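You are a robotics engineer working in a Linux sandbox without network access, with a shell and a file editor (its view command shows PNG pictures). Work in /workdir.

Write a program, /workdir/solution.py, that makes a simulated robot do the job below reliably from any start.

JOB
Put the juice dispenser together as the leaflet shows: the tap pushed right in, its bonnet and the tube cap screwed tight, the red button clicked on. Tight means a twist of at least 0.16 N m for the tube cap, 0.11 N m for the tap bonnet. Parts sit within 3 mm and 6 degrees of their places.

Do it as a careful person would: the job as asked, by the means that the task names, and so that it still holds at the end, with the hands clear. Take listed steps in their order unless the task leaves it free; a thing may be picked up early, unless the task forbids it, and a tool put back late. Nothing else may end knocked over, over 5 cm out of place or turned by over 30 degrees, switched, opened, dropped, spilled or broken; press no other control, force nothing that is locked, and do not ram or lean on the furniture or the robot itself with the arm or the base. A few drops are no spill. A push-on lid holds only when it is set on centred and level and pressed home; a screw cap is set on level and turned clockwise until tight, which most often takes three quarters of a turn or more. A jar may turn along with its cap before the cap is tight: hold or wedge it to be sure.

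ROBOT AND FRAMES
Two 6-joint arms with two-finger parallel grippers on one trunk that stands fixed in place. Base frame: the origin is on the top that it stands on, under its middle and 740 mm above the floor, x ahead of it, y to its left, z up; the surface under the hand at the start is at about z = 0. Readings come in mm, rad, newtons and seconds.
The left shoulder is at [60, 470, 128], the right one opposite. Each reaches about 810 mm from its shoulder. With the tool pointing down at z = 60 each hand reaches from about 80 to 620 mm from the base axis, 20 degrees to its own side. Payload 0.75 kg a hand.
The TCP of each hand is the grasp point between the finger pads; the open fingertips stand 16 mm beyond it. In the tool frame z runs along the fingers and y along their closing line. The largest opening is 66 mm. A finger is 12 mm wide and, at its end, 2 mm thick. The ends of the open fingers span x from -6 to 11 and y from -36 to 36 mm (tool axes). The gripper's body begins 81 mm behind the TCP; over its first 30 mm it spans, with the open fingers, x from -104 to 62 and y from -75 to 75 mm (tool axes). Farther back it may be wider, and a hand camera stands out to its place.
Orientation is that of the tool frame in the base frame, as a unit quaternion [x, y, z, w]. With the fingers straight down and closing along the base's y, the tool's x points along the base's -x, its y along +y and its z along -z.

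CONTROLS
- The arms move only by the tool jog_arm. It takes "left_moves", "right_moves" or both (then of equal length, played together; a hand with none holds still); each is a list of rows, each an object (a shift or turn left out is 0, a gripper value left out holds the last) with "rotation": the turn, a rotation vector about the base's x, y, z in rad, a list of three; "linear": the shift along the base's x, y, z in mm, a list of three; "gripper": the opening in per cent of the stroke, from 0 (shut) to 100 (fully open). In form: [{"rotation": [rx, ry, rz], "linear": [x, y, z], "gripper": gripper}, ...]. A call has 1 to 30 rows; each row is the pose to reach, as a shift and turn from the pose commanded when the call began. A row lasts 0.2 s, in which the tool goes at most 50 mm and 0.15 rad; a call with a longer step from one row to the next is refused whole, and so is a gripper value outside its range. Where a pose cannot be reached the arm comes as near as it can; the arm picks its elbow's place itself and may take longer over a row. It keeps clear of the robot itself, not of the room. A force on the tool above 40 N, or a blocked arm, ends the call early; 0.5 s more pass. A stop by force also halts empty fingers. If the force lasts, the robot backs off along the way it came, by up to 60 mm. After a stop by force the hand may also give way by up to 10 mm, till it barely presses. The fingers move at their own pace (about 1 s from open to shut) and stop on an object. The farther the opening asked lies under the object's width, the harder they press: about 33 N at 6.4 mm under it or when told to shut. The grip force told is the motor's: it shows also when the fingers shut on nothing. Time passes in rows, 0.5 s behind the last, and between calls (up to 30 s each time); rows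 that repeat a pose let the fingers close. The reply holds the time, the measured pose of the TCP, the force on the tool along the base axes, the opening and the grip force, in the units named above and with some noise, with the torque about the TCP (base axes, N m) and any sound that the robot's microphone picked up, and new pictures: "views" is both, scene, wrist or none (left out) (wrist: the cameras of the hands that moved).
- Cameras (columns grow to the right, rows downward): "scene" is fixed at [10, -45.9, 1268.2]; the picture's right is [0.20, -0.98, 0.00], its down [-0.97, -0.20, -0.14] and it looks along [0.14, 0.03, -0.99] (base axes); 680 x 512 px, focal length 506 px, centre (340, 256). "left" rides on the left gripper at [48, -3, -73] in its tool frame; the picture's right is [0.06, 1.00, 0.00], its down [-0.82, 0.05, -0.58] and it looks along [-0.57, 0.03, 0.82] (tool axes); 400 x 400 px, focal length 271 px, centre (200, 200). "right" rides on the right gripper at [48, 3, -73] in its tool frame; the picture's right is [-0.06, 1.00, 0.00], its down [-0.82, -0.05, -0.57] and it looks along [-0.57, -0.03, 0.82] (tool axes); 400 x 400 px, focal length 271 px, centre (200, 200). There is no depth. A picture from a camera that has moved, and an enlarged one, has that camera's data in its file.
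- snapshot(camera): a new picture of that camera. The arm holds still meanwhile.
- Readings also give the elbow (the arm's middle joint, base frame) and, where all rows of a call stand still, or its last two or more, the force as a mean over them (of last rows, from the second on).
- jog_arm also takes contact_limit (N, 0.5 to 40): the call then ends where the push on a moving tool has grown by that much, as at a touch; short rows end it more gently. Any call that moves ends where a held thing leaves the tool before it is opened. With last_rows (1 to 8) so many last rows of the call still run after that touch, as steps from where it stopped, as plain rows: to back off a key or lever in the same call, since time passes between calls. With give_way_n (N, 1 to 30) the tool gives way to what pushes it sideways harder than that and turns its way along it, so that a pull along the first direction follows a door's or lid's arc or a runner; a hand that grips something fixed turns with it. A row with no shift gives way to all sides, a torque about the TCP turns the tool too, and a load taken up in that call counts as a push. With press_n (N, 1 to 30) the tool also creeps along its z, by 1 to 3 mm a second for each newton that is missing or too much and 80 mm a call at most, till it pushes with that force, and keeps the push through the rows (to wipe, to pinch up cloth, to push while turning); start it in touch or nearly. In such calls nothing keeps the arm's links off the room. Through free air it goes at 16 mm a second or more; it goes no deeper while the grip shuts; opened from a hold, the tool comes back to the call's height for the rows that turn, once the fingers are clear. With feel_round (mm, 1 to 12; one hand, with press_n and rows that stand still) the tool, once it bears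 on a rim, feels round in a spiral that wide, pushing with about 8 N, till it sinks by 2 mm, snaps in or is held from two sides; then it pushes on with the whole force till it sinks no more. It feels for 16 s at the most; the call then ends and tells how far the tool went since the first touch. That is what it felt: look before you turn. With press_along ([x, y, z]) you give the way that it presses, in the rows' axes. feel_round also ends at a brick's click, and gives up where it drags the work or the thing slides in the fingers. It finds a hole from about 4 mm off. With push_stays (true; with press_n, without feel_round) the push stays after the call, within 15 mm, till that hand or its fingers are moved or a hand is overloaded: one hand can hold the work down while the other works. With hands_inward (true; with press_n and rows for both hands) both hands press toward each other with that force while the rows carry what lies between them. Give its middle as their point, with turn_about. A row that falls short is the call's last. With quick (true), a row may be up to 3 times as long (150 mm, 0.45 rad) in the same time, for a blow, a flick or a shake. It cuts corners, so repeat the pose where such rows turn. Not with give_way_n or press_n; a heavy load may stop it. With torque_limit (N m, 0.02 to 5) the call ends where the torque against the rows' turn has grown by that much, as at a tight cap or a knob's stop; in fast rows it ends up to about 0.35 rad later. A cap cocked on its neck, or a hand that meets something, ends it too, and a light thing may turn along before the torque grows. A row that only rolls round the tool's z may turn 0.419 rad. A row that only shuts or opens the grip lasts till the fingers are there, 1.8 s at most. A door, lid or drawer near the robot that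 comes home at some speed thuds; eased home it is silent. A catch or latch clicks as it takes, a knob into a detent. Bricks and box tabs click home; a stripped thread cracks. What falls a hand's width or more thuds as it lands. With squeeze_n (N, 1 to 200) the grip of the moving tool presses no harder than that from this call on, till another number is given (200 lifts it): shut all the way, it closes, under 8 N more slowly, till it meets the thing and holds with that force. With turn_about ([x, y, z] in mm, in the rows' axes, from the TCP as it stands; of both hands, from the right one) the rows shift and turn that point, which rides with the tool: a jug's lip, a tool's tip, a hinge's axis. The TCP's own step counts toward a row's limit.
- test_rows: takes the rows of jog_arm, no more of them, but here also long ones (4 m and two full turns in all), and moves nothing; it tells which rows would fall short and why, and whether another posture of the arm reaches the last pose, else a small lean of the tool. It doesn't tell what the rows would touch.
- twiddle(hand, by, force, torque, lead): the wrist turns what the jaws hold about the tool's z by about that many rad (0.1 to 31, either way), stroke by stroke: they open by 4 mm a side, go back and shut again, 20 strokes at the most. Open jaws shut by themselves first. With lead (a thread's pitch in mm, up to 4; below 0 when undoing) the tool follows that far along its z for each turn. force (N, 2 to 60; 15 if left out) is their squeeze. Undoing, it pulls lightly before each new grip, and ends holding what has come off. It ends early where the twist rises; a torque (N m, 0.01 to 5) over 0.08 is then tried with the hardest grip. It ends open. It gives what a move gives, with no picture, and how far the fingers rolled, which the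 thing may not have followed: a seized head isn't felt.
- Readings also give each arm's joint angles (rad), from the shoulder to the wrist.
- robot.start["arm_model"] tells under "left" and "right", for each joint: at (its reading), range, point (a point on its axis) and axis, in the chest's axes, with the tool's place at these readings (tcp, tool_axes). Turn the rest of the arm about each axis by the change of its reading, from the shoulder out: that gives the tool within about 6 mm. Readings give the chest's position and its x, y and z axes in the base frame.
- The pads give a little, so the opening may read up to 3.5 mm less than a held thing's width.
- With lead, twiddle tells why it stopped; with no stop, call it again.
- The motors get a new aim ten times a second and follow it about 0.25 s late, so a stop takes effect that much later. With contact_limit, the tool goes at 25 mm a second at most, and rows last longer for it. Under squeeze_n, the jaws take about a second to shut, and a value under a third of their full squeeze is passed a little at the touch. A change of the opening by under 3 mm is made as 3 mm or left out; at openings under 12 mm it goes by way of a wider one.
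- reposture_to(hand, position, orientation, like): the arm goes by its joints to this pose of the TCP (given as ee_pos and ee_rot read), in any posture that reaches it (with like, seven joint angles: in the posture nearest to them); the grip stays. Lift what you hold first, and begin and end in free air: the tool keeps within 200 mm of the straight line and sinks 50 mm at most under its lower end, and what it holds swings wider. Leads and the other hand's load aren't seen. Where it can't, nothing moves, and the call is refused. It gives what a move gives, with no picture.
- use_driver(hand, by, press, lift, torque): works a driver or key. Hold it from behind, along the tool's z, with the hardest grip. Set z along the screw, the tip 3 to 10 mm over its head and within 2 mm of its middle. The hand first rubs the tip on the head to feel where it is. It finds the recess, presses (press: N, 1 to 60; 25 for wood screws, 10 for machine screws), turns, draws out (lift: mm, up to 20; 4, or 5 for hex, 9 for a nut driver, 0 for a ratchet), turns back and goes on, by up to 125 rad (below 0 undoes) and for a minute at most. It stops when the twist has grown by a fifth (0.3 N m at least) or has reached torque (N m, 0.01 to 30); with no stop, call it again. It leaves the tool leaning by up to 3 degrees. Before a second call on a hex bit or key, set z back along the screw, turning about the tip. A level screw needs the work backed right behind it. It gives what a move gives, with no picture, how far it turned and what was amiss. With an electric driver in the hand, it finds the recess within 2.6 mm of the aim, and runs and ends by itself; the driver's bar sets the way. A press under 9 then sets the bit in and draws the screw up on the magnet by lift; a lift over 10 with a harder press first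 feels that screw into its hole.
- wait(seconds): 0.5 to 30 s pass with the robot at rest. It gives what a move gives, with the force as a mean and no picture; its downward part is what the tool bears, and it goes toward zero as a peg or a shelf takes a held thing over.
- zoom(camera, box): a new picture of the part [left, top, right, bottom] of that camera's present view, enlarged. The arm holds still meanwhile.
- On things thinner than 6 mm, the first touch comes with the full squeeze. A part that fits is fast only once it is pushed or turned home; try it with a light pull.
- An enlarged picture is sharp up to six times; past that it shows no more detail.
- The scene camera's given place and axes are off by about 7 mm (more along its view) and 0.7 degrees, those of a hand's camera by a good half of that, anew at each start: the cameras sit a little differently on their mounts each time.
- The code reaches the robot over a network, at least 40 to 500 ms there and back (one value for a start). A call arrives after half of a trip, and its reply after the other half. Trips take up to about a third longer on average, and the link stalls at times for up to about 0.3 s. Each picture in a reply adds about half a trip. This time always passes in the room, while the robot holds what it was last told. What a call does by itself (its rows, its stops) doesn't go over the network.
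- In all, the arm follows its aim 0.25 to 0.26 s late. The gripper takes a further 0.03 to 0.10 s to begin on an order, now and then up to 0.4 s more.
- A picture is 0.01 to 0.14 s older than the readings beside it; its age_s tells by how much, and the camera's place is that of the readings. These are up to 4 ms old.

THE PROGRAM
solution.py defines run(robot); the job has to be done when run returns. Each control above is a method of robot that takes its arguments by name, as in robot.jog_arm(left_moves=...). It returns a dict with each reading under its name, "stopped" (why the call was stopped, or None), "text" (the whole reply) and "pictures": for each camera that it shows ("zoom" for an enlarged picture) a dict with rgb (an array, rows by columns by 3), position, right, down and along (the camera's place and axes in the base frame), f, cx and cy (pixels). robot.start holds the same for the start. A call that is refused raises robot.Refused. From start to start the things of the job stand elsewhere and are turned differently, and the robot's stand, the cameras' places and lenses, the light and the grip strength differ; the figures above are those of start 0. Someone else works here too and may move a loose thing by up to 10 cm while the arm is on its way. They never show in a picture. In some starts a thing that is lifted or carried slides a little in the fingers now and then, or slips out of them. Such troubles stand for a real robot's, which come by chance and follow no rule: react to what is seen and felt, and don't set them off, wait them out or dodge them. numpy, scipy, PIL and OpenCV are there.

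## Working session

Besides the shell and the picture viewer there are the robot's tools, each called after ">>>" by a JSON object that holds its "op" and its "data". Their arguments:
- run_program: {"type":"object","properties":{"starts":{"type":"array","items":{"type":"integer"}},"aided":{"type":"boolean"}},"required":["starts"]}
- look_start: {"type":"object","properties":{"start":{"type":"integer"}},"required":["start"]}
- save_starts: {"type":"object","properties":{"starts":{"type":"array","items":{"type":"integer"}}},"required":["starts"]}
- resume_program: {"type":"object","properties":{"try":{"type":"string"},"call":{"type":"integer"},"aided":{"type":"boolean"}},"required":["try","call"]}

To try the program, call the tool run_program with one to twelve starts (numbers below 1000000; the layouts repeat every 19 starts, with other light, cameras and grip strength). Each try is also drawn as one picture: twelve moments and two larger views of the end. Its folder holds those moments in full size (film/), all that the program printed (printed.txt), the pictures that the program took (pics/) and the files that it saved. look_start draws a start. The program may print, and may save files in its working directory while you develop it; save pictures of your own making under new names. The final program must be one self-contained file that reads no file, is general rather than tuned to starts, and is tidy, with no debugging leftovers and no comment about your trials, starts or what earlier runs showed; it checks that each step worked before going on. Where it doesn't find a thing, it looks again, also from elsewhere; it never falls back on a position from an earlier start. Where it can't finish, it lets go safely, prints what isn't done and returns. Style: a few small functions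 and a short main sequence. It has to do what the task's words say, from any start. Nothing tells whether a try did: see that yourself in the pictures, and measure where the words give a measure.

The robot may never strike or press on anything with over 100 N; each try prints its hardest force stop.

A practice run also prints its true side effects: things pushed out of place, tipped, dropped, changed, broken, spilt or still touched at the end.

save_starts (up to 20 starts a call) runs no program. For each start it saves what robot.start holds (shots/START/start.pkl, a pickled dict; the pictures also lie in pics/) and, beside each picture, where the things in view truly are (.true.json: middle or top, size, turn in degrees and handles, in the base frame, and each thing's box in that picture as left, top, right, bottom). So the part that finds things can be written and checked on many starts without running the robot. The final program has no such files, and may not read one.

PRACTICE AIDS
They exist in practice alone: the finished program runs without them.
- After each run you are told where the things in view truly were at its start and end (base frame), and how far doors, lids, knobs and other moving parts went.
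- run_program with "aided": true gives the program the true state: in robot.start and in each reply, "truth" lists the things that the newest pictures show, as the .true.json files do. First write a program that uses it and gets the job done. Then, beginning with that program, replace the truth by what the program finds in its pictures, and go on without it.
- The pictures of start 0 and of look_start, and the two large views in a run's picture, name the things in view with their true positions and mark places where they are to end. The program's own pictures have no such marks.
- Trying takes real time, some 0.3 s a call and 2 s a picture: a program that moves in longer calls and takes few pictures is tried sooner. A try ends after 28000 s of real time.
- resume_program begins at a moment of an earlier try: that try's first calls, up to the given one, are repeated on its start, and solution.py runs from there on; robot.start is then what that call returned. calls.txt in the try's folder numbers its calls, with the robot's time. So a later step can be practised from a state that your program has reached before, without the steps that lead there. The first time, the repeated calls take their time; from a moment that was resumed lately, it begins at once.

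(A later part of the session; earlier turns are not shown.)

```bash
cd /workdir; cat src/d_robot.py
```

```text
# ---------------------------------------------------------------- the arms

FULL_GAP = 66.0
# Cross-sections of a finger: z, lowest x, highest x, inner and outer face beyond the half gap.
FINGER = np.array([(16, -3, 9, 0, 2), (8, -6, 12, 0.5, 5), (0, -8, 14, 1, 8), (-10, -12, 16, 2, 11), (-20, -15, 19, 2.5, 15),
                   (-30, -19, 23, 3, 20), (-40, -23, 27, 4, 25), (-52, -28, 35, 5, 28), (-62, -28, 33, 6, 28),
                   (-72, -20, 25, 6, 28)])
# Spheres (x, y, z, radius) that stand for the gripper's body and its cameras.
GRIPPER = np.array([(x, y, z, 10) for x in (-10, 14) for y in range(-68, 69, 17) for z in (-88, -98)]
                   + [(35, 0, -90, 8), (53, 0, -90, 17), (-50, 0, -128, 15), (-8, 0, -122, 36), (-8, 0, -160, 38), (0, 0, -200, 42)]
                   + [(x, y, z, 19) for x, z in ((-97, -119), (-80, -124)) for y in (-12, 12)], float)
COARSE = np.r_[0:8 * len(FINGER):7, -len(GRIPPER) - 14:0]
# The room around its own base that an arm keeps out of.
ARM_BASE = [Tube(116, -128, -44), Tube(55, -128, 50)]
# Errors that are not steered against, in free air and where the work itself guides the tool.
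PLAY, GUIDED = np.repeat([0.1, 0.008], 3), np.repeat([1, 0.025], 3)
# How far each joint trails its command: by friction, and by more friction and sag for each mm of the hand's lever.
FRICTION = np.radians([0.08, 0.05, 0.08, 0.23, 0.25, 0.12])
LOADED_FRICTION = np.radians([0, 0.00145, 0.0011, 0, 0, 0])
SAG = np.radians([0, 0.0023, 0.0017, 0.0046, 0.002, 0])


def lags(side, q):
    """The sag of each joint, and half the dead band that friction leaves between its command and its reading."""
    frames = chain(side, q)
    hand = (frames[4] + frames[6])[..., :3, 3] / 2
    levers = np.stack([np.cross(frames[j][..., :3, axis], hand - frames[j][..., :3, 3])[..., Z] * (-side if axis == Z else 1)
                       for j, axis in enumerate(AXES)], -1)
    return SAG * levers, FRICTION + LOADED_FRICTION * np.abs(levers)


def finger_corners(gap, side, grow=0.0):
    """Corners of one finger in the tool frame, four for each cross-section."""
    return np.array([[(x, side * (gap / 2 + y), z + grow) for x in (x0 - grow, x1 + grow) for y in (y0 - grow, y1 + grow)]
                     for z, x0, x1, y0, y1 in FINGER])


def between_fingers(gap):
    """The space that the camera sees in front of the fingers' inner faces."""
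    return [Box((60, gap + 4, 40), shift(z=-24))]


class Arm:
    """One arm. Its methods take true poses and make up for calibration errors and joint friction."""

    def __init__(self, cell, name, side):
        self.cell, self.name, self.side = cell, name, side
        self.held, self.grip, self.way_out, self.balked = None, None, UP, []
        self.read(cell.robot.start)
        self.bias = np.zeros(3)
        self.command = self.aim(self.q)
        self.lens = View(cell.robot.start['pictures'][name], self)

    def read(self, reply):
        self.reading = shift(*reply[self.name + '_ee_pos'])
        self.reading[:3, :3] = Rotation.from_quat(reply[self.name + '_ee_rot']).as_matrix()
        self.gap, self.force = reply[self.name + '_finger_gap'], np.array(reply[self.name + '_contact_force'])
        self.moment = np.array(reply[self.name + '_moment'])
        exact, told = joints_for(self.side, self.reading), np.delete(reply[self.name + '_joint angles'], 2)
        self.q = exact if np.abs(exact - told).max() < 0.5 else told

    def aim(self, q, ways=0):
        """The command that brings the readings to this posture, with the joints turning in these directions."""
        sag, band = lags(self.side, q)
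        return shift(*self.bias) @ chain(self.side, q + sag + ways * band)[-1]

    @property
    def joints(self):
        return self.q + self.cell.survey.offsets(self.side)

    @property
    def pose(self):
        return chain(self.side, self.joints)[-1]

    @property
    def load(self):
        return self.held and (self.held, self.grip)

    @property
    def grips(self):
        """Whether the fingers still rest on what they took."""
        return self.held and self.gap > max(self.held.handle.width - 6, 1)

    @property
    def point(self):
        """The working point in the tool frame: the origin of what is held, else the TCP."""
        return shift(*self.grip[:3, 3]) if self.held else np.eye(4)

    @property
    def other(self):
        return next(arm for arm in self.cell.arms if arm is not self)

    def spheres(self, q, gap):
        """Centres and radii of spheres that fill the arm, for one posture or many."""
        frames = chain(self.side, q)
        fingers = np.concatenate([finger_corners(gap, side).reshape(-1, 3) for side in (-1, 1)])
        shoulder, elbow, wrist = (frames[j][..., None, :3, 3] for j in (1, 2, 4))
        share = np.linspace(0, 1, 7)[:, None]
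        centres = [apply(frames[-1], np.r_[fingers, GRIPPER[:, :3]]),
                   elbow + share * (wrist - elbow), elbow + 0.55 * share * (shoulder - elbow)]
        return np.concatenate(centres, -2), np.r_[np.zeros(len(fingers)), GRIPPER[:, 3], [38] * 7, [48] * 7]

    def room_beside(self, q, other_q):
        """The room between this arm and the other one, less the margin that the robot insists on."""
        (own, radii), (others, sizes) = self.spheres(q, FULL_GAP), self.other.spheres(other_q, self.other.gap)
        gaps = norm(own[..., COARSE, None, :] - others[..., None, COARSE, :], axis=-1) - radii[COARSE, None] - sizes[COARSE]
        return gaps.min((-1, -2)) - 15

    def rows(self, poses):
        base = self.command
        return [{'linear': (pose[:3, 3] - base[:3, 3]).tolist(), 'rotation': to_vector(pose @ inv(base))[3:].tolist()}
                for pose in poses]

    def jog(self, poses, gap=None):
        """Commands poses as the motors read them; tells whether they were all within reach."""
        poses = [step for a, b in zip([self.command, *poses], poses) for step in between(a, b, 45, 0.14)]
        for first in range(0, len(poses), 30):
            batch = poses[first:first + 30]
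            rows = self.rows(batch)
            if gap is not None:
                rows[0]['gripper'] = float(np.clip(100 * gap / FULL_GAP, 0, 100))
            reply = self.cell.call('jog_arm', **{self.name + '_moves': rows})
            if reply.get('stopped') or 'out of reach' in reply['text']:
                self.command = self.aim(self.q)
                if reply.get('stopped'):
                    raise Trouble(reply['stopped'])
                return False
            self.command = batch[-1]
        return True

    def follow(self, path, pace=35, gap=None):
        """Goes through postures in free air, and learns from how far it ends beside the last one."""
        anchor, ways, poses = self.q, np.zeros(6), []
        for goal in np.array(path) - self.cell.survey.offsets(self.side):
            goal = np.where(np.abs(goal - anchor) > 0.0008, goal, anchor)
            ways = np.where(goal != anchor, np.sign(goal - anchor), ways)
            probe = chain(self.side, np.linspace(anchor, goal, 9))[-1]
            length, angle = np.max([apart(a, b) for a, b in zip(probe, probe[1:])], axis=0) * 8
            count = int(max(length / pace, angle / min(0.1, pace / 150))) + 1
            poses += list(self.aim(np.linspace(anchor, goal, count + 1)[1:], ways))
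            anchor = goal
        if self.jog(poses + poses[-1:], gap):
            self.bias += np.clip(0.5 * (chain(self.side, anchor)[-1] - self.reading)[:3, 3], -3, 3)

    def glide(self, goal, pace=12):
        """Moves the tool on a straight line through free air."""
        path = joints_for(self.side, np.array(between(self.pose, goal, pace, 0.08)))
        if np.isnan(path).any() or np.abs(np.diff(np.r_[[self.joints], path], axis=0)).max() > 1:
            raise Trouble(f'the {self.name} arm cannot go straight to its goal')
        self.follow(path, 1.3 * pace)

    def error(self, goal):
        """The shift and the turn, about the base's axes, that would take the tool's working point to the goal."""
        return np.r_[((goal - self.pose) @ self.point)[:3, 3], to_vector(goal @ inv(self.pose))[3:]]

    def corrected(self, motion):
        """The command with its working point shifted and turned."""
        return nudged(self.command @ self.point, motion) @ inv(self.point)

    def settle(self, goal, tolerance=(0.6, 0.6, 1.5)):
        """Creeps up to a pose, till it is within the tolerances along the base's axes."""
        tolerance = np.r_[tolerance, [0.015] * 3]
        for attempt in range(12):
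            error = self.error(goal)
            if (np.abs(error) < tolerance * (1 + attempt / 10)).all():
                break
            if not self.jog([self.corrected(0.8 * (error - error.clip(-PLAY, PLAY)))]):
                break

    def steer(self, goal, way, step, play=PLAY):
        """Advances the command by a step along the way, and toward the line through the goal."""
        error = self.error(goal)
        error[:3] -= error[:3] @ way * way
        return self.jog([self.corrected(0.7 * (error - error.clip(-play, play)) + np.r_[step * way, 0, 0, 0])])

    def slide(self, goal, way):
        """Advances the command by as much as the goal lies ahead, which presses only lightly on what is in the way."""
        ahead = self.error(goal)[:3] @ way
        for _ in range(int(np.ceil(ahead / 4))):
            self.steer(goal, way, ahead / np.ceil(ahead / 4))

    def push(self, goal, way, force, beyond, play=GUIDED):
        """Presses on along the line through the goal till the force is met, something snaps or the goal is well passed."""
        for _ in range(60):
            missing, strain = force + self.force @ way, apart(self.command, self.reading)[0]
            if missing < 0 or strain > 55 or self.error(goal)[:3] @ way < -beyond or self.cell.snapped:
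                break
            if not self.steer(goal, way, np.clip(0.4 * missing, 2.5, 6), play):
                break

    def bear(self, last, goal, force=None):
        """Takes what is gripped from one pose to the next, pressing along the tool if a force is given."""
        error, axis = self.error(last).reshape(2, 3), goal[:3, Z]
        deeper = error[0] @ axis
        error = 0.5 * (error - np.outer(error @ axis, axis))
        if force:
            error[0] += axis * np.clip(min(0.2 * (force + self.force @ axis), deeper + 9), -2, 2)
        self.jog([self.corrected(error.ravel()) @ inv(last) @ goal] * 3)

    def twist(self):
        """The torque against turning clockwise."""
        return -self.moment @ self.pose[:3, Z]

    def relax(self):
        """Takes the strain off the joints without moving."""
        self.jog(between(self.command, self.aim(self.q), 6, 0.03))

    def set_gap(self, gap):
        self.jog([self.command], gap)


# ---------------------------------------------------------------- the workplace

PADS = shift(z=10)
GRIP_PLAY = np.array([1, 0.8, 1, 0.008, 0.05, 0.015])
# What may have become of a grip: how far the thing has slid and swung, how much it has moved besides, and how unlikely that is.
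SLIGHT_SLIPS = [(0, 0, 0.05, 0), (0, 0, 1, 0.02), (3, 0, 2, 0.09), (8, 0, 2, 0.13), (14, 0, 2, 0.16),
                (0, 0.22, 1.3, 0.08), (0, -0.22, 1.3, 0.08)]
GROSS_SLIPS = [(slid, side * swung, 2, slid / 100) for slid in (0, 5, 11) for swung in (0.22, 0.45, 0.7) for side in (-1, 1)]
SLOW_TO_SWING = ('plunger', 'bonnet', 'button', 'cap')


def swing(angle):
    """A turn about the line between the pads, in the tool frame."""
    return PADS @ turn(Y, angle) @ inv(PADS)


class Thing:
    """A thing with its pose, its place in the survey, and the thing that it sits in."""

    def __init__(self, name):
        self.name, self.model, self.handle = name, MODELS[name], HANDLES.get(name)
        self.round = name in HANDLES and len(self.handle.turns) > 2
        self.pose = self.place = self.base = None
        self.disturbed = self.fallen = False


class Cell:
    """The robot, what it knows about the things, and ways to look and to move among them."""

    def __init__(self, robot):
        self.robot, self.survey = robot, Survey()
        self.things = {name: Thing(name) for name in MODELS}
        self.things['pole'].pose = self.things['clutter'].pose = np.eye(4)
        self.arms = self.left, self.right = Arm(self, 'left', 1), Arm(self, 'right', -1)
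        self.random, self.snapped, self.focus = np.random.default_rng(0), False, None

    def call(self, control, **arguments):
        try:
            reply = getattr(self.robot, control)(**arguments)
        except self.robot.Refused as refusal:
            raise Trouble(f'refused: {refusal}') from None
        for arm in self.arms:
            if arm.name + '_ee_pos' in reply:
                arm.read(reply)
            if arm.held:
                arm.held.pose = arm.pose @ arm.grip
        self.snapped = 'snap' in reply['text'].partition('heard')[2]
        return reply

    def put(self, thing, pose):
        """Notes a thing's new pose; what sits in it goes along."""
        if thing.round and thing.pose is not None:
            pose = pose @ turn(Z, -heading(inv(thing.pose) @ pose))
        for other in self.things.values():
            if other.base is thing and thing.pose is not None:
                self.put(other, pose @ inv(thing.pose) @ other.pose)
        thing.pose = pose

    def expect(self, thing, pose, covariance):
        """Notes that a thing now rests about there."""
        self.put(thing, pose)
        thing.place = self.survey.add_place(pose, covariance)

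    def hand_view(self, arm, point=None, zoom=1):
        """A new picture from the hand with the fingers masked, which may be enlarged about a point."""
        lens, mount = arm.lens, self.survey.mount(arm.lens.stance)
        if zoom == 1:
            view = arm.lens = View(self.call('snapshot', camera=arm.name)['pictures'][arm.name], arm)
        else:
            half = lens.size / 2 / zoom
            middle = np.clip(lens.pixels(apply(inv(arm.pose @ mount), point)), half, lens.size - half)
            box = np.r_[middle - half, middle + half].astype(int).tolist()
            view = View(self.call('zoom', camera=arm.name, box=box)['pictures']['zoom'], arm)
        view.jaws = between_fingers(arm.gap), inv(mount)
        for side in -1, 1:
            corners = apply(inv(mount), finger_corners(arm.gap, side, 1.2))
            for a, b in zip(corners[:8], corners[1:]):
                view.cover(np.r_[a, b])
        return view

    def known(self, but=()):
        return [thing for thing in self.things.values() if thing.pose is not None and thing not in but]

    def in_view(self, view, thing, pose):
        """The share of a thing that the view would show at this pose; notes in the view what stands in the way."""
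        into = inv(self.survey.camera(view.stance)[0])
        view.blockers = [(other.model, into @ other.pose) for other in self.known(but=[thing, self.things['clutter']])]
        return view.shows(apply(into @ pose, SURFACE[thing.name])).mean()

    def match(self, view, thing, guess, covariance):
        self.in_view(view, thing, np.eye(4))
        return best_fit(view, thing.model, guess, covariance, 0 if thing.round else EXTENT[thing.name],
                        LOOKALIKES.get(thing.name, []))

    def sight(self, view, thing):
        """Measures a resting thing in a view; tells whether it was there."""
        fit = self.match(view, thing, *self.survey.predict(view.stance, thing.place))
        if fit.score < 0.4 * CLARITY.get(thing.name, 1) or fit.surprise > 6:
            return False
        self.survey.sightings.append((view.stance, thing.place, fit))
        self.survey.solve()
        self.put(thing, self.survey.camera(view.stance)[0] @ fit.pose)
        return True

    def sight_held(self, view, arm):
        """Measures how the held thing sits in the fingers, where it may have slipped; tells whether it was there."""
        thing, mount, carry = arm.held, self.survey.mount(view.stance), adjoint(inv(arm.grip) @ PADS)
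        down, clarity = -arm.pose[Z, :3] * (1, 0, 1), CLARITY.get(thing.name, 1)
        tips = np.array([(x, side * arm.gap / 2, 13) for x in (-3, 3, 9) for side in (-1, 1)])
        for slips, least in (SLIGHT_SLIPS, 0.35), (GROSS_SLIPS, 0.43):
            fits = {}
            for slid, swung, size, doubt in slips:
                grip = shift(*slid * down) @ swing(swung) @ arm.grip
                play = carry * np.minimum(size, (2, 1, 2, 1, 2, 1)) * GRIP_PLAY
                if not slid or distance(thing.model, grip, tips).min() < 1.5:
                    fit = self.match(view, thing, inv(mount) @ grip, play @ play.T)
                    fits[fit] = doubt + abs(swung) * (thing.name in SLOW_TO_SWING)
            fit = max(fits, key=lambda fit: fit.merit() - fits[fit] * clarity)
            if fit.merit() > least * clarity:
                arm.grip = mount @ fit.pose
                thing.pose = arm.pose @ arm.grip
                return True
        return False

    def clearance(self, arm, q, gap=None, but=(), load=None, padding=0):
        """The least distance from the arm, padded but for the fingers, and from a load (thing, grip) to everything else."""
        gap = arm.gap if gap is None else gap
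        centres, radii = arm.spheres(q, gap)
        radii = radii + padding * (radii > 0)
        room = np.min(centres[..., Z] - radii + np.clip(15 + 5 * centres[..., Z], 0, 15) * (radii == 0), axis=-1)
        for places, spare in (centres, 10), (arm.spheres(q - self.survey.offsets(arm.side), gap)[0], 0):
            room = np.minimum(room, np.min((distance(ARM_BASE, shift(*SHOULDER[arm.side]), places) - radii)[..., :-14], -1) + spare)
        if load:
            points = apply(load[1], SURFACE[load[0].name])
            centres = np.concatenate([centres, apply(chain(arm.side, q)[-1], points)], -2)
            radii, but = np.r_[radii, np.zeros(len(points))], [*but, load[0]]
            room = np.minimum(room, np.min(centres[..., -len(points):, Z], axis=-1))
        for thing in self.known(but):
            extent = EXTENT[thing.name] + 120 * norm(thing.pose[:2, Z])
            near = norm(centres[..., :2] - thing.pose[:2, 3], axis=-1) - radii < extent + 40
            if near.any():
                gaps = np.full(near.shape, 40.0)
                gaps[near] = distance(thing.model, thing.pose, centres[near]) - np.broadcast_to(radii, near.shape)[near]
                room = np.minimum(room, gaps.min(-1))
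        return np.min([room, arm.room_beside(q, arm.other.joints), outreach(q) - 60], axis=0)

    def waypoints(self, arm, ends):
        """Random postures: above and behind the two ends, between them, and drawn back toward the shoulder."""
        exits = np.repeat(chain(arm.side, ends)[-1], 30, axis=0)
        scatter, back = self.random.uniform(0, (0.6, 1.5), (60, 2)).T[..., None]
        ways = UP + scatter * self.random.normal(size=(60, 3)) - back * exits[:, :3, Z]
        exits[:, :3, 3] += ways * self.random.uniform(15, 90, (60, 1))
        share, back, fold, scatter = self.random.uniform((-0.4, -0.1, -0.5, 0), (1.4, 1, 0.9, 0.8), (400, 4)).T
        nodes = ends[0] + share.clip(0, 1)[:, None] * (ends[1] - ends[0]) + self.random.normal(size=(400, 6)) * scatter[:, None] ** 3
        nodes[:, [1, 2, 4]] += np.c_[-back, fold, back - fold] * np.sqrt(scatter)[:, None]
        exits = joints_for(arm.side, exits)
        return np.r_[[REST], exits[slack(exits) > 0], nodes.clip(LOWEST, HIGHEST)]

    def route(self, arm, goal, gap, margin):
        """The shortest chain of postures to the goal that keeps the margin, if a random roadmap holds one."""
        ends, load = np.array([arm.joints, goal]), arm.load
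        tips, rooms = chain(arm.side, ends)[-1][:, :3, 3], self.clearance(arm, ends, gap, load=load) - 2

        def clear(q):
            needed = rooms + margin / 90 * norm(chain(arm.side, q)[-1][:, None, :3, 3] - tips, axis=2)
            return self.clearance(arm, q, gap, load=load) > np.minimum(needed.min(1), margin)

        def passable(a, b):
            return clear(np.linspace(a, b, int(np.abs(b - a).max() / 0.04) + 2)).all()

        if passable(*ends):
            return [goal]
        nodes = self.waypoints(arm, ends)
        nodes = np.r_[ends, nodes[clear(nodes)][:180]]
        costs, tested = norm((nodes[:, None] - nodes) * (1, 1, 1, 0.7, 0.7, 0.3), axis=2) ** 2 + 0.05, set()
        for _ in range(150):
            before, way = dijkstra(costs, indices=1, return_predecessors=True)[1], [0]
            while way[-1] != 1 and before[0] >= 0:
                way.append(before[way[-1]])
            edges = list(zip(way, way[1:]))
            for a, b in set(edges) - tested:
                tested |= {(a, b), (b, a)}
                if not passable(nodes[a], nodes[b]):
                    costs[a, b] = costs[b, a] = np.inf
            if all(np.isfinite(costs[edge]) for edge in edges):
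                path = []
                while len(way) > 1:
                    way = way[next(k for k in range(len(way) - 1, 0, -1) if k == 1 or passable(nodes[way[0]], nodes[way[k]])):]
                    path.append(nodes[way[0]])
                return path

    def travel(self, arm, goal, gap=None):
        """Takes the arm to a posture, or to a pose, through free air."""
        q = goal if goal.ndim == 1 else joints_for(arm.side, goal)
        if slack(q) < -0.1:
            raise Trouble(f'the {arm.name} arm cannot reach its goal')
        path = next(filter(None, (self.route(arm, q, max(arm.gap, gap or 0), margin) for margin in (22, 16, 12, 8, 8, 5))), None)
        if not path:
            raise Trouble(f'the {arm.name} arm finds no free way')
        arm.way_out = UP
        arm.follow(path, 25 if arm.held else 35, gap=gap)
```

```bash
cd /workdir; cat src/e_looking.py
```

```text
# ---------------------------------------------------------------- finding things

REST = np.array([0, -0.2, 0.9, 0, 1.9, 0])
# Postures from which a hand overlooks its half of the table.
STATIONS = np.array([(waist, -0.45, 1.49, 0, 2.08, 0) for waist in (0.15, 0.8, 1.45)]
                    + [(waist, 0.21, 0.98, 0, 1.95, 0) for waist in (1.15, 0.75, 0.35)])
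SPOTS = table_grid([(150, -300), (500, 301)], 300).reshape(-1, 3)
HAND_CAMERA = np.array([48, 0, -73.0])
# The parts that their own hand sees badly, with the point on them that the other hand looks at.
WATCHED = {'tank': 70 * UP, 'tap': np.array([0, 53, 7])}
FREE_SIGHT = np.array([-np.sin(0.36), 0, np.cos(0.36)])


def station_views(cell):
    views = []
    for arm in cell.arms:
        for q in STATIONS:
            if cell.clearance(arm, q, FULL_GAP) > 25:
                cell.travel(arm, q, FULL_GAP)
                views.append(cell.hand_view(arm))
        cell.travel(arm, REST)
    return views


def viewpoints(cell, arm, point, distances, count, room):
    """Free postures, as unlike each other as may be, in which the hand's camera sees the point ahead of the fingers."""
    spin, lean, roll = cell.random.uniform((-PI, 0, -PI), (PI, 1.2, PI), (4000, 3)).T
    poses = turn(Z, spin) @ turn(Y, lean) @ turn(Z, roll) @ turn(Y, PI)
    sight = HAND_CAMERA + cell.random.uniform(*distances, (len(poses), 1)) * FREE_SIGHT
    poses[:, :3, 3] = point - np.einsum('nij,nj->ni', poses[:, :3, :3], sight)
    q, eyes = joints_for(arm.side, poses), (poses @ shift(*HAND_CAMERA))[:, :3, 3]
    ok = (poses[:, Z, :3] @ FREE_SIGHT < (-0.55 if arm.other.held else -0.7)) & (slack(q) > 0.05) & (np.abs(q[:, 3]) < 1.3)
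    for thing in cell.known(but=[cell.things['clutter']]):
        if distance(thing.model, thing.pose, point) > 8:
            ok &= ~hidden(thing.model, apply(inv(thing.pose), point), apply(inv(thing.pose), eyes))
    for centre, radius in zip(*arm.other.spheres(arm.other.joints, arm.other.gap)):
        share = np.clip((eyes - point) @ (centre - point) / norm(eyes - point, axis=1) ** 2, 0, 1)
        ok &= norm(point + share[:, None] * (eyes - point) - centre, axis=1) > radius + 30 * share
    if ok.any():
        ok[ok] = cell.clearance(arm, q[ok], FULL_GAP) > room
    q, traits = q[ok], np.c_[q * (2, 2, 2, 1.5, 1.5, 0.6), eyes * 4 / distances[0]][ok]
    chosen = list(norm(q - arm.joints, axis=1).argsort()[:1])
    while 0 < len(chosen) < min(count, len(q)):
        chosen.append(norm(traits[:, None] - traits[chosen], axis=2).min(1).argmax())
    return list(q[chosen])


def views_of(cell, arm, point, distances, count, room=25, zoom=1):
    """Takes pictures of a point from several sides, one after the other."""
    postures = viewpoints(cell, arm, point, distances, count, room)
    while postures:
        cell.travel(arm, postures.pop(int(norm(np.array(postures) - arm.joints, axis=1).argmin())), FULL_GAP)
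        yield cell.hand_view(arm, point, zoom)


def views_around(cell, points, count):
    """Pictures of each of these points, taken by the arm on its side."""
    views = []
    for point in points:
        arm = cell.left if point[Y] > 0 else cell.right
        views += views_of(cell, arm, point, (300, 400), count)
        cell.travel(arm, REST)
    return views


def inspect(cell, arm, things):
    """Measures things from three sides around the last of them; tells whether that one showed."""
    small, seen = EXTENT[things[-1].name] < 60, 0
    points = apply(things[-1].pose, SURFACE[things[-1].name])
    top = np.r_[points.mean(0)[:2], points[:, Z].max() + 1]
    if things[-1] is arm.other.held:
        top = apply(things[-1].pose, WATCHED[things[-1].name])
    for view in views_of(cell, arm, top, (190, 310 if arm.other.held else 250), 3, zoom=2 if small and np.ptp(points[:, Z]) < 60 else 1):
        seen += [cell.sight(view, thing) for thing in things][-1]
    for thing in things:
        cell.put(thing, cell.survey.places[thing.place])
    return seen >= 2


def nearest_arm(cell, thing):
    return min(cell.arms, key=lambda arm: norm(thing.pose[:3, 3] - SHOULDER[arm.side]))


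def overlaps(cell, thing, pose):
    """Whether a thing at this pose would stand inside another one."""
    points = apply(pose, SURFACE[thing.name])
    return any(np.mean(distance(other.model, other.pose, points) < 1) > 0.15
               for other in cell.known(but=[thing, cell.things['clutter']]) if not other.base)


def underside(thing, pose):
    return apply(pose, BULK[thing.name])[:, Z].min()


def touches(cell, thing, points):
    """Whether any of these points of a thing would lie on or in another thing."""
    return any(distance(other.model, other.pose, points).min() < 1 for other in cell.known(but=[thing, cell.things['clutter']]))


def perched(cell, thing, pose, eye):
    """A pose on the table, raised toward the eye if something low stands there on which the thing may have fallen."""
    points, way = apply(pose, BULK[thing.name]), (eye - pose[:3, 3]) / eye[Z]
    if thing.disturbed and touches(cell, thing, points.mean(0) * (1, 1, 0)):
        return next((shift(*h * way) @ pose for h in range(40) if not touches(cell, thing, points + h * way)), pose)
    return pose


def support(cell, views, thing, pose):
    """How strongly the views agree that the thing is at this pose, and the sightings that speak for it."""
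    merits, sightings = [], []
    for view in views:
        if cell.in_view(view, thing, pose) > 0.5:
            guess, doubt = cell.survey.preview(view.stance, pose)
            fit = cell.match(view, thing, guess, doubt + on_table(pose, 2, 0.05))
            merits.append(min(fit.score / CLARITY.get(thing.name, 1), 1) * (0.3 + tint(view, thing.name, fit.pose)))
            if merits[-1] > 0.3:
                sightings.append((view.stance, fit))
    weights = 0.7 ** np.arange(len(merits))
    return np.dot(sorted(merits, reverse=True), weights) / (0.4 + weights.sum()), sightings


def search(cell, views, things, least=0.3):
    """Looks for things anywhere on the table; returns those that it does not find."""
    hints = {thing: [] for thing in things}
    views = [view for view in views if len(table_in(view, cell.survey.camera(view.stance)[0])) > 10]
    for view in views:
        overhead = Overhead(view, cell.survey.camera(view.stance)[0])
        for thing in things:
            hints[thing] += [(score, perched(cell, thing, pose, overhead.camera[:3, 3]))
                             for score, pose in overhead.candidates(thing.name, thing.disturbed)]
    for thing in things:
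        thing.pose, poses = None, []
        for _, pose in sorted(hints[thing], key=lambda hint: -hint[0]):
            if len(poses) < 6 and not overlaps(cell, thing, pose) and all(np.dot(apart(pose, p), (1, 40)) > 14 for p in poses):
                poses.append(pose)
        poses += [pose @ move for pose in poses[:2] for move in LOOKALIKES.get(thing.name, [])]
        merit, sightings, pose = max(((*support(cell, views, thing, pose), pose) for pose in poses),
                                     key=lambda found: found[0], default=(0, [], None))
        if merit > least:
            cell.expect(thing, pose, on_table(pose, 30, 0.2))
            cell.survey.sightings += [(stance, thing.place, fit) for stance, fit in sightings]
            cell.survey.solve()
            thing.pose = cell.survey.places[thing.place]
    return [thing for thing in things if thing.pose is None]


def expect_in_holder(cell, plunger):
    plunger.base = cell.things['holder']
    cell.expect(plunger, plunger.base.pose @ shift(35, -21, 10), spread(3, 0.5, 0.02, 0.01))


def mask_backdrop(cell, view):
    """Masks the stand and the leaflet, whose many edges could pass for those of the clear tank."""
    into = inv(cell.survey.camera(view.stance)[0])
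    for thing in cell.known():
        if thing.name in ('stand', 'leaflet'):
            view.cover(np.vstack([apply(into @ thing.pose @ s.place, s.edges(UP, 30)[0]) for s in thing.model if s.solid]))


def find(cell, thing):
    """Looks for a thing that is not where it was, first around there and then all over the table."""
    if thing.name == 'plunger':
        find(cell, cell.things['holder'])
        expect_in_holder(cell, thing)
        if inspect(cell, nearest_arm(cell, thing), [thing]):
            return
    thing.base, views, before, middle = None, [], thing.pose, SURFACE[thing.name].mean(0) * UP
    nearby = [] if before is None else [before[:3, 3] * (1, 1, 0) + middle]
    for points, count, least in (nearby, 4, 0.6), (None, 0, 0.5), (SPOTS + middle, 2, 0.3):
        views += views_around(cell, points, count) if count else station_views(cell)
        for view in views if thing.name == 'tank' else []:
            mask_backdrop(cell, view)
        if views and not search(cell, views, [thing], least):
            thing.pose, pose = before, thing.pose
            return cell.put(thing, pose)
        thing.pose = before
    raise Trouble(f'the {thing.name} is nowhere to be seen')


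def confirm(cell, thing):
    """Measures a thing that may have shifted or tilted a little; tells whether it showed."""
    cell.expect(thing, thing.pose, spread(4, 3, 0.06, 0.08))
    seen = inspect(cell, nearest_arm(cell, thing), [thing])
    rest = max(LOOKS[thing.name][0], key=lambda rest: rest[Z, :3] @ thing.pose[Z, :3])
    ground = thing.pose @ inv(rest)
    if ground[Z, 3] < 3.5 and ground[Z, Z] > 0.998:
        cell.put(thing, shift(*ground[:2, 3]) @ turn(Z, heading(ground)) @ rest)
    return seen


def locate(cell, thing):
    """Measures a thing anew, and looks for it if it is gone or has fallen to the table."""
    tumbled, thing.fallen = thing.fallen and underside(thing, thing.pose) < 5, False
    if tumbled or not confirm(cell, thing):
        thing.disturbed = True
        find(cell, thing)
        if underside(thing, thing.pose) > 5 and not thing.base:
            confirm(cell, thing)


def calibrate(cell, arm):
    """Measures the stand from very different postures; tells whether it stayed in its place."""
    stand = cell.things['stand']
    views = views_of(cell, arm, apply(stand.pose, np.array([0, -20, 100])), (260, 380), 6, 39)
    seen = [cell.sight(view, stand) for view in views]
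    cell.travel(arm, REST)
    return sum(seen) >= 4 and any(seen[-2:])


def look_around(cell):
    """Finds the stand and the parts, and calibrates both arms."""
    things = cell.things
    for arm in cell.arms:
        arm.follow([np.r_[arm.joints[0], REST[1:]], REST], gap=FULL_GAP)
    views = station_views(cell)
    for name in 'stand', 'leaflet':
        search(cell, views, [things[name]])
    for _ in range(3):
        if things['stand'].pose is not None and all(calibrate(cell, arm) for arm in cell.arms):
            break
        find(cell, things['stand'])
    else:
        raise Trouble('the stand does not show clearly')
    missing = search(cell, views, [things[name] for name in list(LOOKS)[2:-1]])
    for point in SPOTS:
        if missing:
            views += views_around(cell, [point], 2)
            missing = search(cell, views, missing)
    if missing:
        raise Trouble('not found: ' + ', '.join(thing.name for thing in missing))
    things['clutter'].pose = None
    expect_in_holder(cell, things['plunger'])
```

```bash
cd /workdir; cat src/f_handling.py src/h_main.py
```

```text
# ---------------------------------------------------------------- picking up and putting down

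LIFT = np.array([30 * UP, 60 * UP])
# A way to carry a thing: its effort, the arm, the tool's pose on the thing, and the thing's turn at the goal.
Plan = namedtuple('Plan', 'cost arm grasp spin')


def opening(thing, extra):
    return min(FULL_GAP, max(thing.handle.width + extra, 16))


def open_side(thing, pose):
    """The side that the fingers come from: above, or through the mouth of the tank, however that lies."""
    return pose[:3, Z] if thing.name == 'tank' else UP


def effort(cell, arm, poses, offsets, gap, but=(), load=None):
    """How awkward it is to be at each pose and at these offsets from it; infinite where it cannot be."""
    q = joints_for(arm.side, np.stack([poses] + [shift(*offset) @ poses for offset in offsets], 1))
    free = slack(q).min(1)
    free[np.abs(q - q[:, :1]).max((1, 2)) > 1] = -1
    cost, ok = np.full(len(poses), np.inf), free > 0
    if ok.any():
        room = cell.clearance(arm, q[ok], gap, but, load, 5).min(1)
        cost[ok] = (np.where(room > 0, np.interp(room, (0, 6, 15), (4, 0.7, 0)), np.inf)
                    + 4 * np.maximum(0.35 - free[ok], 0) + 0.1 * np.abs(q[ok, 0, 5]))
    return cost + sum(3 * (norm(q[:, 0] - posture, axis=1) < 0.5) for posture in arm.balked)


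def best_turn(cell, arm, thing, pose, grasps, offsets, gap):
    """For each grasp the least effort with the thing at this pose, and the turn of the thing that gives it."""
    spins = thing.handle.turns
    cost = effort(cell, arm, ((pose @ spins)[None] @ grasps[:, None]).reshape(-1, 4, 4), offsets, gap, [thing])
    cost = cost.reshape(len(grasps), -1)
    return cost.min(1), spins[cost.argmin(1)]


def plan_carry(cell, arm, thing, start, goal, offsets):
    """How the arm best takes the thing from one pose to another."""
    grasps, extra = thing.handle.grasps, 22
    if apart(start, goal)[0] < 20:
        start, extra = shift(*(goal - start)[:3, 3]) @ start, 2
    take, firsts = best_turn(cell, arm, thing, start, grasps, np.outer((30, 60), open_side(thing, start)), opening(thing, extra))
    bring, lasts = best_turn(cell, arm, thing, goal, grasps, offsets, opening(thing, 4))
    lean, slant = (np.arccos((-(start @ firsts @ grasps)[:, Z, :3] @ way).clip(-1, 1)) for way in (UP, FREE_SIGHT))
    cost = take + bring + 2 * lean + slant + 0.01 * np.abs(grasps[:, X, 3])
    k = cost.argmin()
    return Plan(cost[k], arm, firsts[k] @ grasps[k], lasts[k] @ inv(firsts[k]))


def best_carry(cell, thing, start, goal, offsets, arms=None):
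    return min((plan_carry(cell, arm, thing, start, goal, offsets) for arm in arms or cell.arms), key=lambda plan: plan.cost)


def spot(cell, arm, thing, yaw=0.12):
    """Measures a resting thing from where the hand is, allowing for its having shifted and turned."""
    cell.focus = thing
    cell.expect(thing, thing.pose, on_table(thing.pose, 50 * yaw, yaw))
    if not cell.sight(cell.hand_view(arm), thing):
        raise Trouble(f'the {thing.name} is not where it was')


def check_hold(cell, view, arm):
    if not (arm.grips and cell.sight_held(view, arm)):
        raise Trouble(f'the {arm.held.name} is not properly in the hand')


def seize(cell, arm, thing, grasp):
    """Closes in on the thing by sight and grips it."""
    cramped = cell.clearance(arm, joints_for(arm.side, thing.pose @ grasp), opening(thing, 22), [thing]) < 0
    way = open_side(thing, thing.pose)
    cell.travel(arm, shift(*60 * way) @ thing.pose @ grasp, opening(thing, 10 if cramped else 22))
    for height in 25, 0:
        spot(cell, arm, thing)
        arm.glide(shift(*(height + 5) * way) @ thing.pose @ grasp)
        arm.settle(shift(*height * way) @ thing.pose @ grasp, (1.5, 1.5, 6) if height else (0.8, 0.8, 1.2))
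    if apart(arm.pose, thing.pose @ grasp)[0] > 4:
        arm.balked.append(arm.joints)
        raise Trouble(f'the {arm.name} hand does not get down to the {thing.name}')
    grip = inv(arm.pose) @ thing.pose
    arm.set_gap(0)
    arm.held, arm.grip, thing.base, thing.disturbed = thing, grip, None, True


def pick(cell, arm, thing, grasp):
    seize(cell, arm, thing, grasp)
    arm.glide(shift(z=40) @ arm.pose)
    check_hold(cell, cell.hand_view(arm), arm)


def release(cell, arm, height, centred=None):
    """Opens the fingers a little and draws them off, first returning to a pose in which they are centred if one is given."""
    thing = arm.held
    arm.relax()
    arm.held = None
    arm.set_gap(opening(thing, 10))
    cell.expect(thing, thing.pose, spread(2, 1.5, 0.02, 0.03))
    if centred is not None:
        arm.settle(centred, (2, 2, 1))
    arm.glide(shift(*height * arm.way_out) @ arm.pose, 8)


def put_down(cell, arm, pose, tilt=0.0):
    """Sets the held thing on the table, which levels it if it comes down tilted."""
    thing = arm.held
    cell.travel(arm, shift(z=35 + 50 * abs(tilt)) @ pose @ inv(arm.grip) @ swing(tilt))
    cell.sight_held(cell.hand_view(arm), arm)
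    tool = pose @ inv(arm.grip) @ swing(tilt)
    arm.glide(shift(z=8) @ tool, 6)
    arm.slide(shift(z=1) @ tool, -UP)
    arm.push(tool, -UP, arm.force[Z] + 4, 5)
    release(cell, arm, 50)
    cell.put(thing, pose)
    spot(cell, arm, thing)
    cell.travel(arm, REST)


def free_poses(cell, thing, remoteness, keep_off=()):
    """Poses in which the thing could rest on the table, at spots that are well clear and not remote."""
    spots = table_grid([(80, -400), (500, 401)], 20).reshape(-1, 3)
    obstacles = [(other.model, other.pose) for other in cell.known(but=[thing])] + list(keep_off)
    obstacles += [(ARM_BASE, shift(*shoulder)) for shoulder in SHOULDER.values()]
    room = np.min([distance(model, pose, spots + 5 * UP) for model, pose in obstacles], axis=0) - EXTENT[thing.name]
    cost = np.where(room > 35, remoteness(spots) - np.minimum(room, 90), np.inf)
    rests = LOOKS[thing.name][0]
    likeness = rests[:, Z, :3] @ (thing.pose[Z, :3] + 2 * UP)
    rests = rests[((likeness > likeness.max() - 0.01) | (thing.name == 'plunger')) & (rests[:, Z, 3] < 20)]
    for _ in range(6):
        if np.isfinite(cost.min()):
            spot = spots[cost.argmin()]
            cost[norm(spots - spot, axis=1) < 45] = np.inf
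            yield from shift(*spot) @ rests[::max(1, len(rests) // 9)]


def move(cell, thing, choices):
    """Takes a thing to the best of several places on the table, each given after the effort that it will cause later."""
    for thing.handle in [HANDLES[thing.name]] + SPARE_HANDLES.get(thing.name, []):
        least, best = np.inf, None
        for later, pose in sorted(choices, key=lambda choice: choice[0]):
            if later + 1 < least:
                plan = best_carry(cell, thing, thing.pose, pose, LIFT)
                if plan.cost + later < least:
                    least, best, goal = plan.cost + later, plan, pose @ plan.spin
        if best:
            pick(cell, best.arm, thing, best.grasp)
            return put_down(cell, best.arm, goal)
    raise Trouble(f'no arm can move the {thing.name} as needed')


def move_aside(cell, thing, keep_off):
    """Takes a loose thing to a free spot nearby that is clear of the given bodies."""
    poses = free_poses(cell, thing, lambda spots: norm(spots - thing.pose[:3, 3], axis=1), keep_off)
    move(cell, thing, [(apart(pose, thing.pose)[0] / 150, pose) for pose in poses])


def lay_by(cell, arm):
    """Sets the held thing on a free spot in front of the arm."""
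    thing, handy = arm.held, np.array([260, 240 * arm.side, 0])
    poses = np.array([pose @ spin for pose in free_poses(cell, thing, lambda spots: norm(spots - handy, axis=1))
                      for spin in thing.handle.turns])
    for tilt in 0, 0.15, -0.15, 0.3, -0.3, 0.5, -0.5, 0.7, -0.7:
        cost = effort(cell, arm, poses @ inv(arm.grip) @ swing(tilt), LIFT, opening(thing, 10), [thing])
        if cost.min() < 4:
            return put_down(cell, arm, poses[cost.argmin()], tilt)
    raise Trouble(f'there is no place to lay the {thing.name} down')


def fetch(cell, thing, goal, offsets, arms):
    """Picks the thing up with the arm that brings it to the goal best, after laying it within that arm's reach."""
    for _ in range(3):
        thing.handle = HANDLES[thing.name]
        plan = best_carry(cell, thing, thing.pose, goal, offsets, arms)
        if np.isfinite(plan.cost):
            pick(cell, plan.arm, thing, plan.grasp)
            return plan
        poses = free_poses(cell, thing, lambda spots: np.hypot(spots[:, X] - 140, np.abs(spots[:, Y]) + 300))
        move(cell, thing, [(best_carry(cell, thing, pose, goal, offsets, arms).cost, pose) for pose in poses])
    raise Trouble(f'no arm can bring the {thing.name} to its place')


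# ---------------------------------------------------------------- the job

def note_fall(cell, thing):
    """Notes where a part that has left the fingers comes down: in its own opening, or on whatever is below it."""
    seat, (beside, above, _, _) = SEATS[thing.name], misfit(cell, thing, 0)
    pose, thing.fallen = thing.pose, True
    if beside < 3 and above < seat.mouth:
        return cell.put(thing, shift(z=(seat.rest - above) * seat_of(cell, thing)[1][Z]) @ pose)
    while underside(thing, pose) > 1 and not touches(cell, thing, apply(pose, BULK[thing.name])):
        pose = shift(z=-1) @ pose
    cell.put(thing, pose)


def free_hands(cell):
    """Lays down what the hands still hold and parks the arms."""
    for arm in sorted(cell.arms, key=lambda arm: not arm.held):
        arm.relax()
        if not arm.grips:
            if arm.held:
                note_fall(cell, arm.held)
            arm.held = None
            arm.set_gap(arm.gap + 12)
        withdraw(cell, arm)
    for arm in cell.arms:
        if arm.held:
            lay_by(cell, arm)


def recover(cell):
    """Frees the hands after a mishap and finds the stand, the thing last handled and the tall loose things again."""
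    free_hands(cell)
    stand, focus = cell.things['stand'], cell.focus
    cell.expect(stand, stand.pose, on_table(stand.pose, 10, 0.2))
    views = views_of(cell, nearest_arm(cell, stand), apply(stand.pose, np.array([0, -30, 80])), (300, 400), 2)
    if not sum(cell.sight(view, stand) for view in views):
        find(cell, stand)
    park(cell)
    if cell.things['tube'].base and focus.name != 'lid':
        right_tube(cell, cell.things['tube'])
        park(cell)
    for thing in cell.known(but=[stand]):
        if thing is focus or thing.name in ('tank', 'tube') and not thing.base:
            locate(cell, thing)
            park(cell)


def persist(cell, action, thing):
    """Does a step and parks the arms, starting over when it goes wrong."""
    cell.focus = thing
    for attempt in range(8):
        try:
            if attempt:
                recover(cell)
            action(cell, thing)
            return park(cell)
        except Trouble as trouble:
            print(f'{thing.name}: {trouble}')
    raise Trouble(f'too much goes wrong with the {thing.name}')


def park(cell):
    for arm in cell.arms:
        withdraw(cell, arm)


STEPS = [('fit the drip pan', fit_in_stand, 'pan'), ('fit the drip grid', fit_in_stand, 'grid'),
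         ('fit the cooling block', fit_in_stand, 'block'), ('bring the stand within reach', bring_near, 'stand'),
         ('fit the tank', fit, 'tank'), ('push the tap in', fit_tap, 'tap'), ('fit the plunger', fit, 'plunger'),
         ('set the bonnet on', fit, 'bonnet'), ('screw the bonnet tight', screw_bonnet, 'bonnet'),
         ('click the button on', fit, 'button'), ('fit the ice tube', fit, 'tube'),
         ('set the cap on', fit, 'cap'), ('screw the cap tight', screw_cap, 'cap'),
         ('square the tap up', check_tap, 'tap'), ('put the lid on', fit, 'lid')]


def let_go(cell):
    """Frees the hands; what cannot be laid on a free spot is lowered onto whatever is below it."""
    with suppress(Trouble):
        free_hands(cell)
    for arm in cell.arms:
        with suppress(Trouble):
            if arm.held:
                arm.push(shift(z=-arm.pose[Z, 3]) @ arm.pose, -UP, 14, 0)
                release(cell, arm, 50)


def run(robot):
    cell, to_do = Cell(robot), list(STEPS)
    try:
        look_around(cell)
        while to_do:
            _, action, name = to_do[0]
            persist(cell, action, cell.things[name])
            to_do.pop(0)
    except Trouble as trouble:
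        let_go(cell)
        print(f'Stopped: {trouble}. Not done:', ', '.join(step[0] for step in to_do))
```

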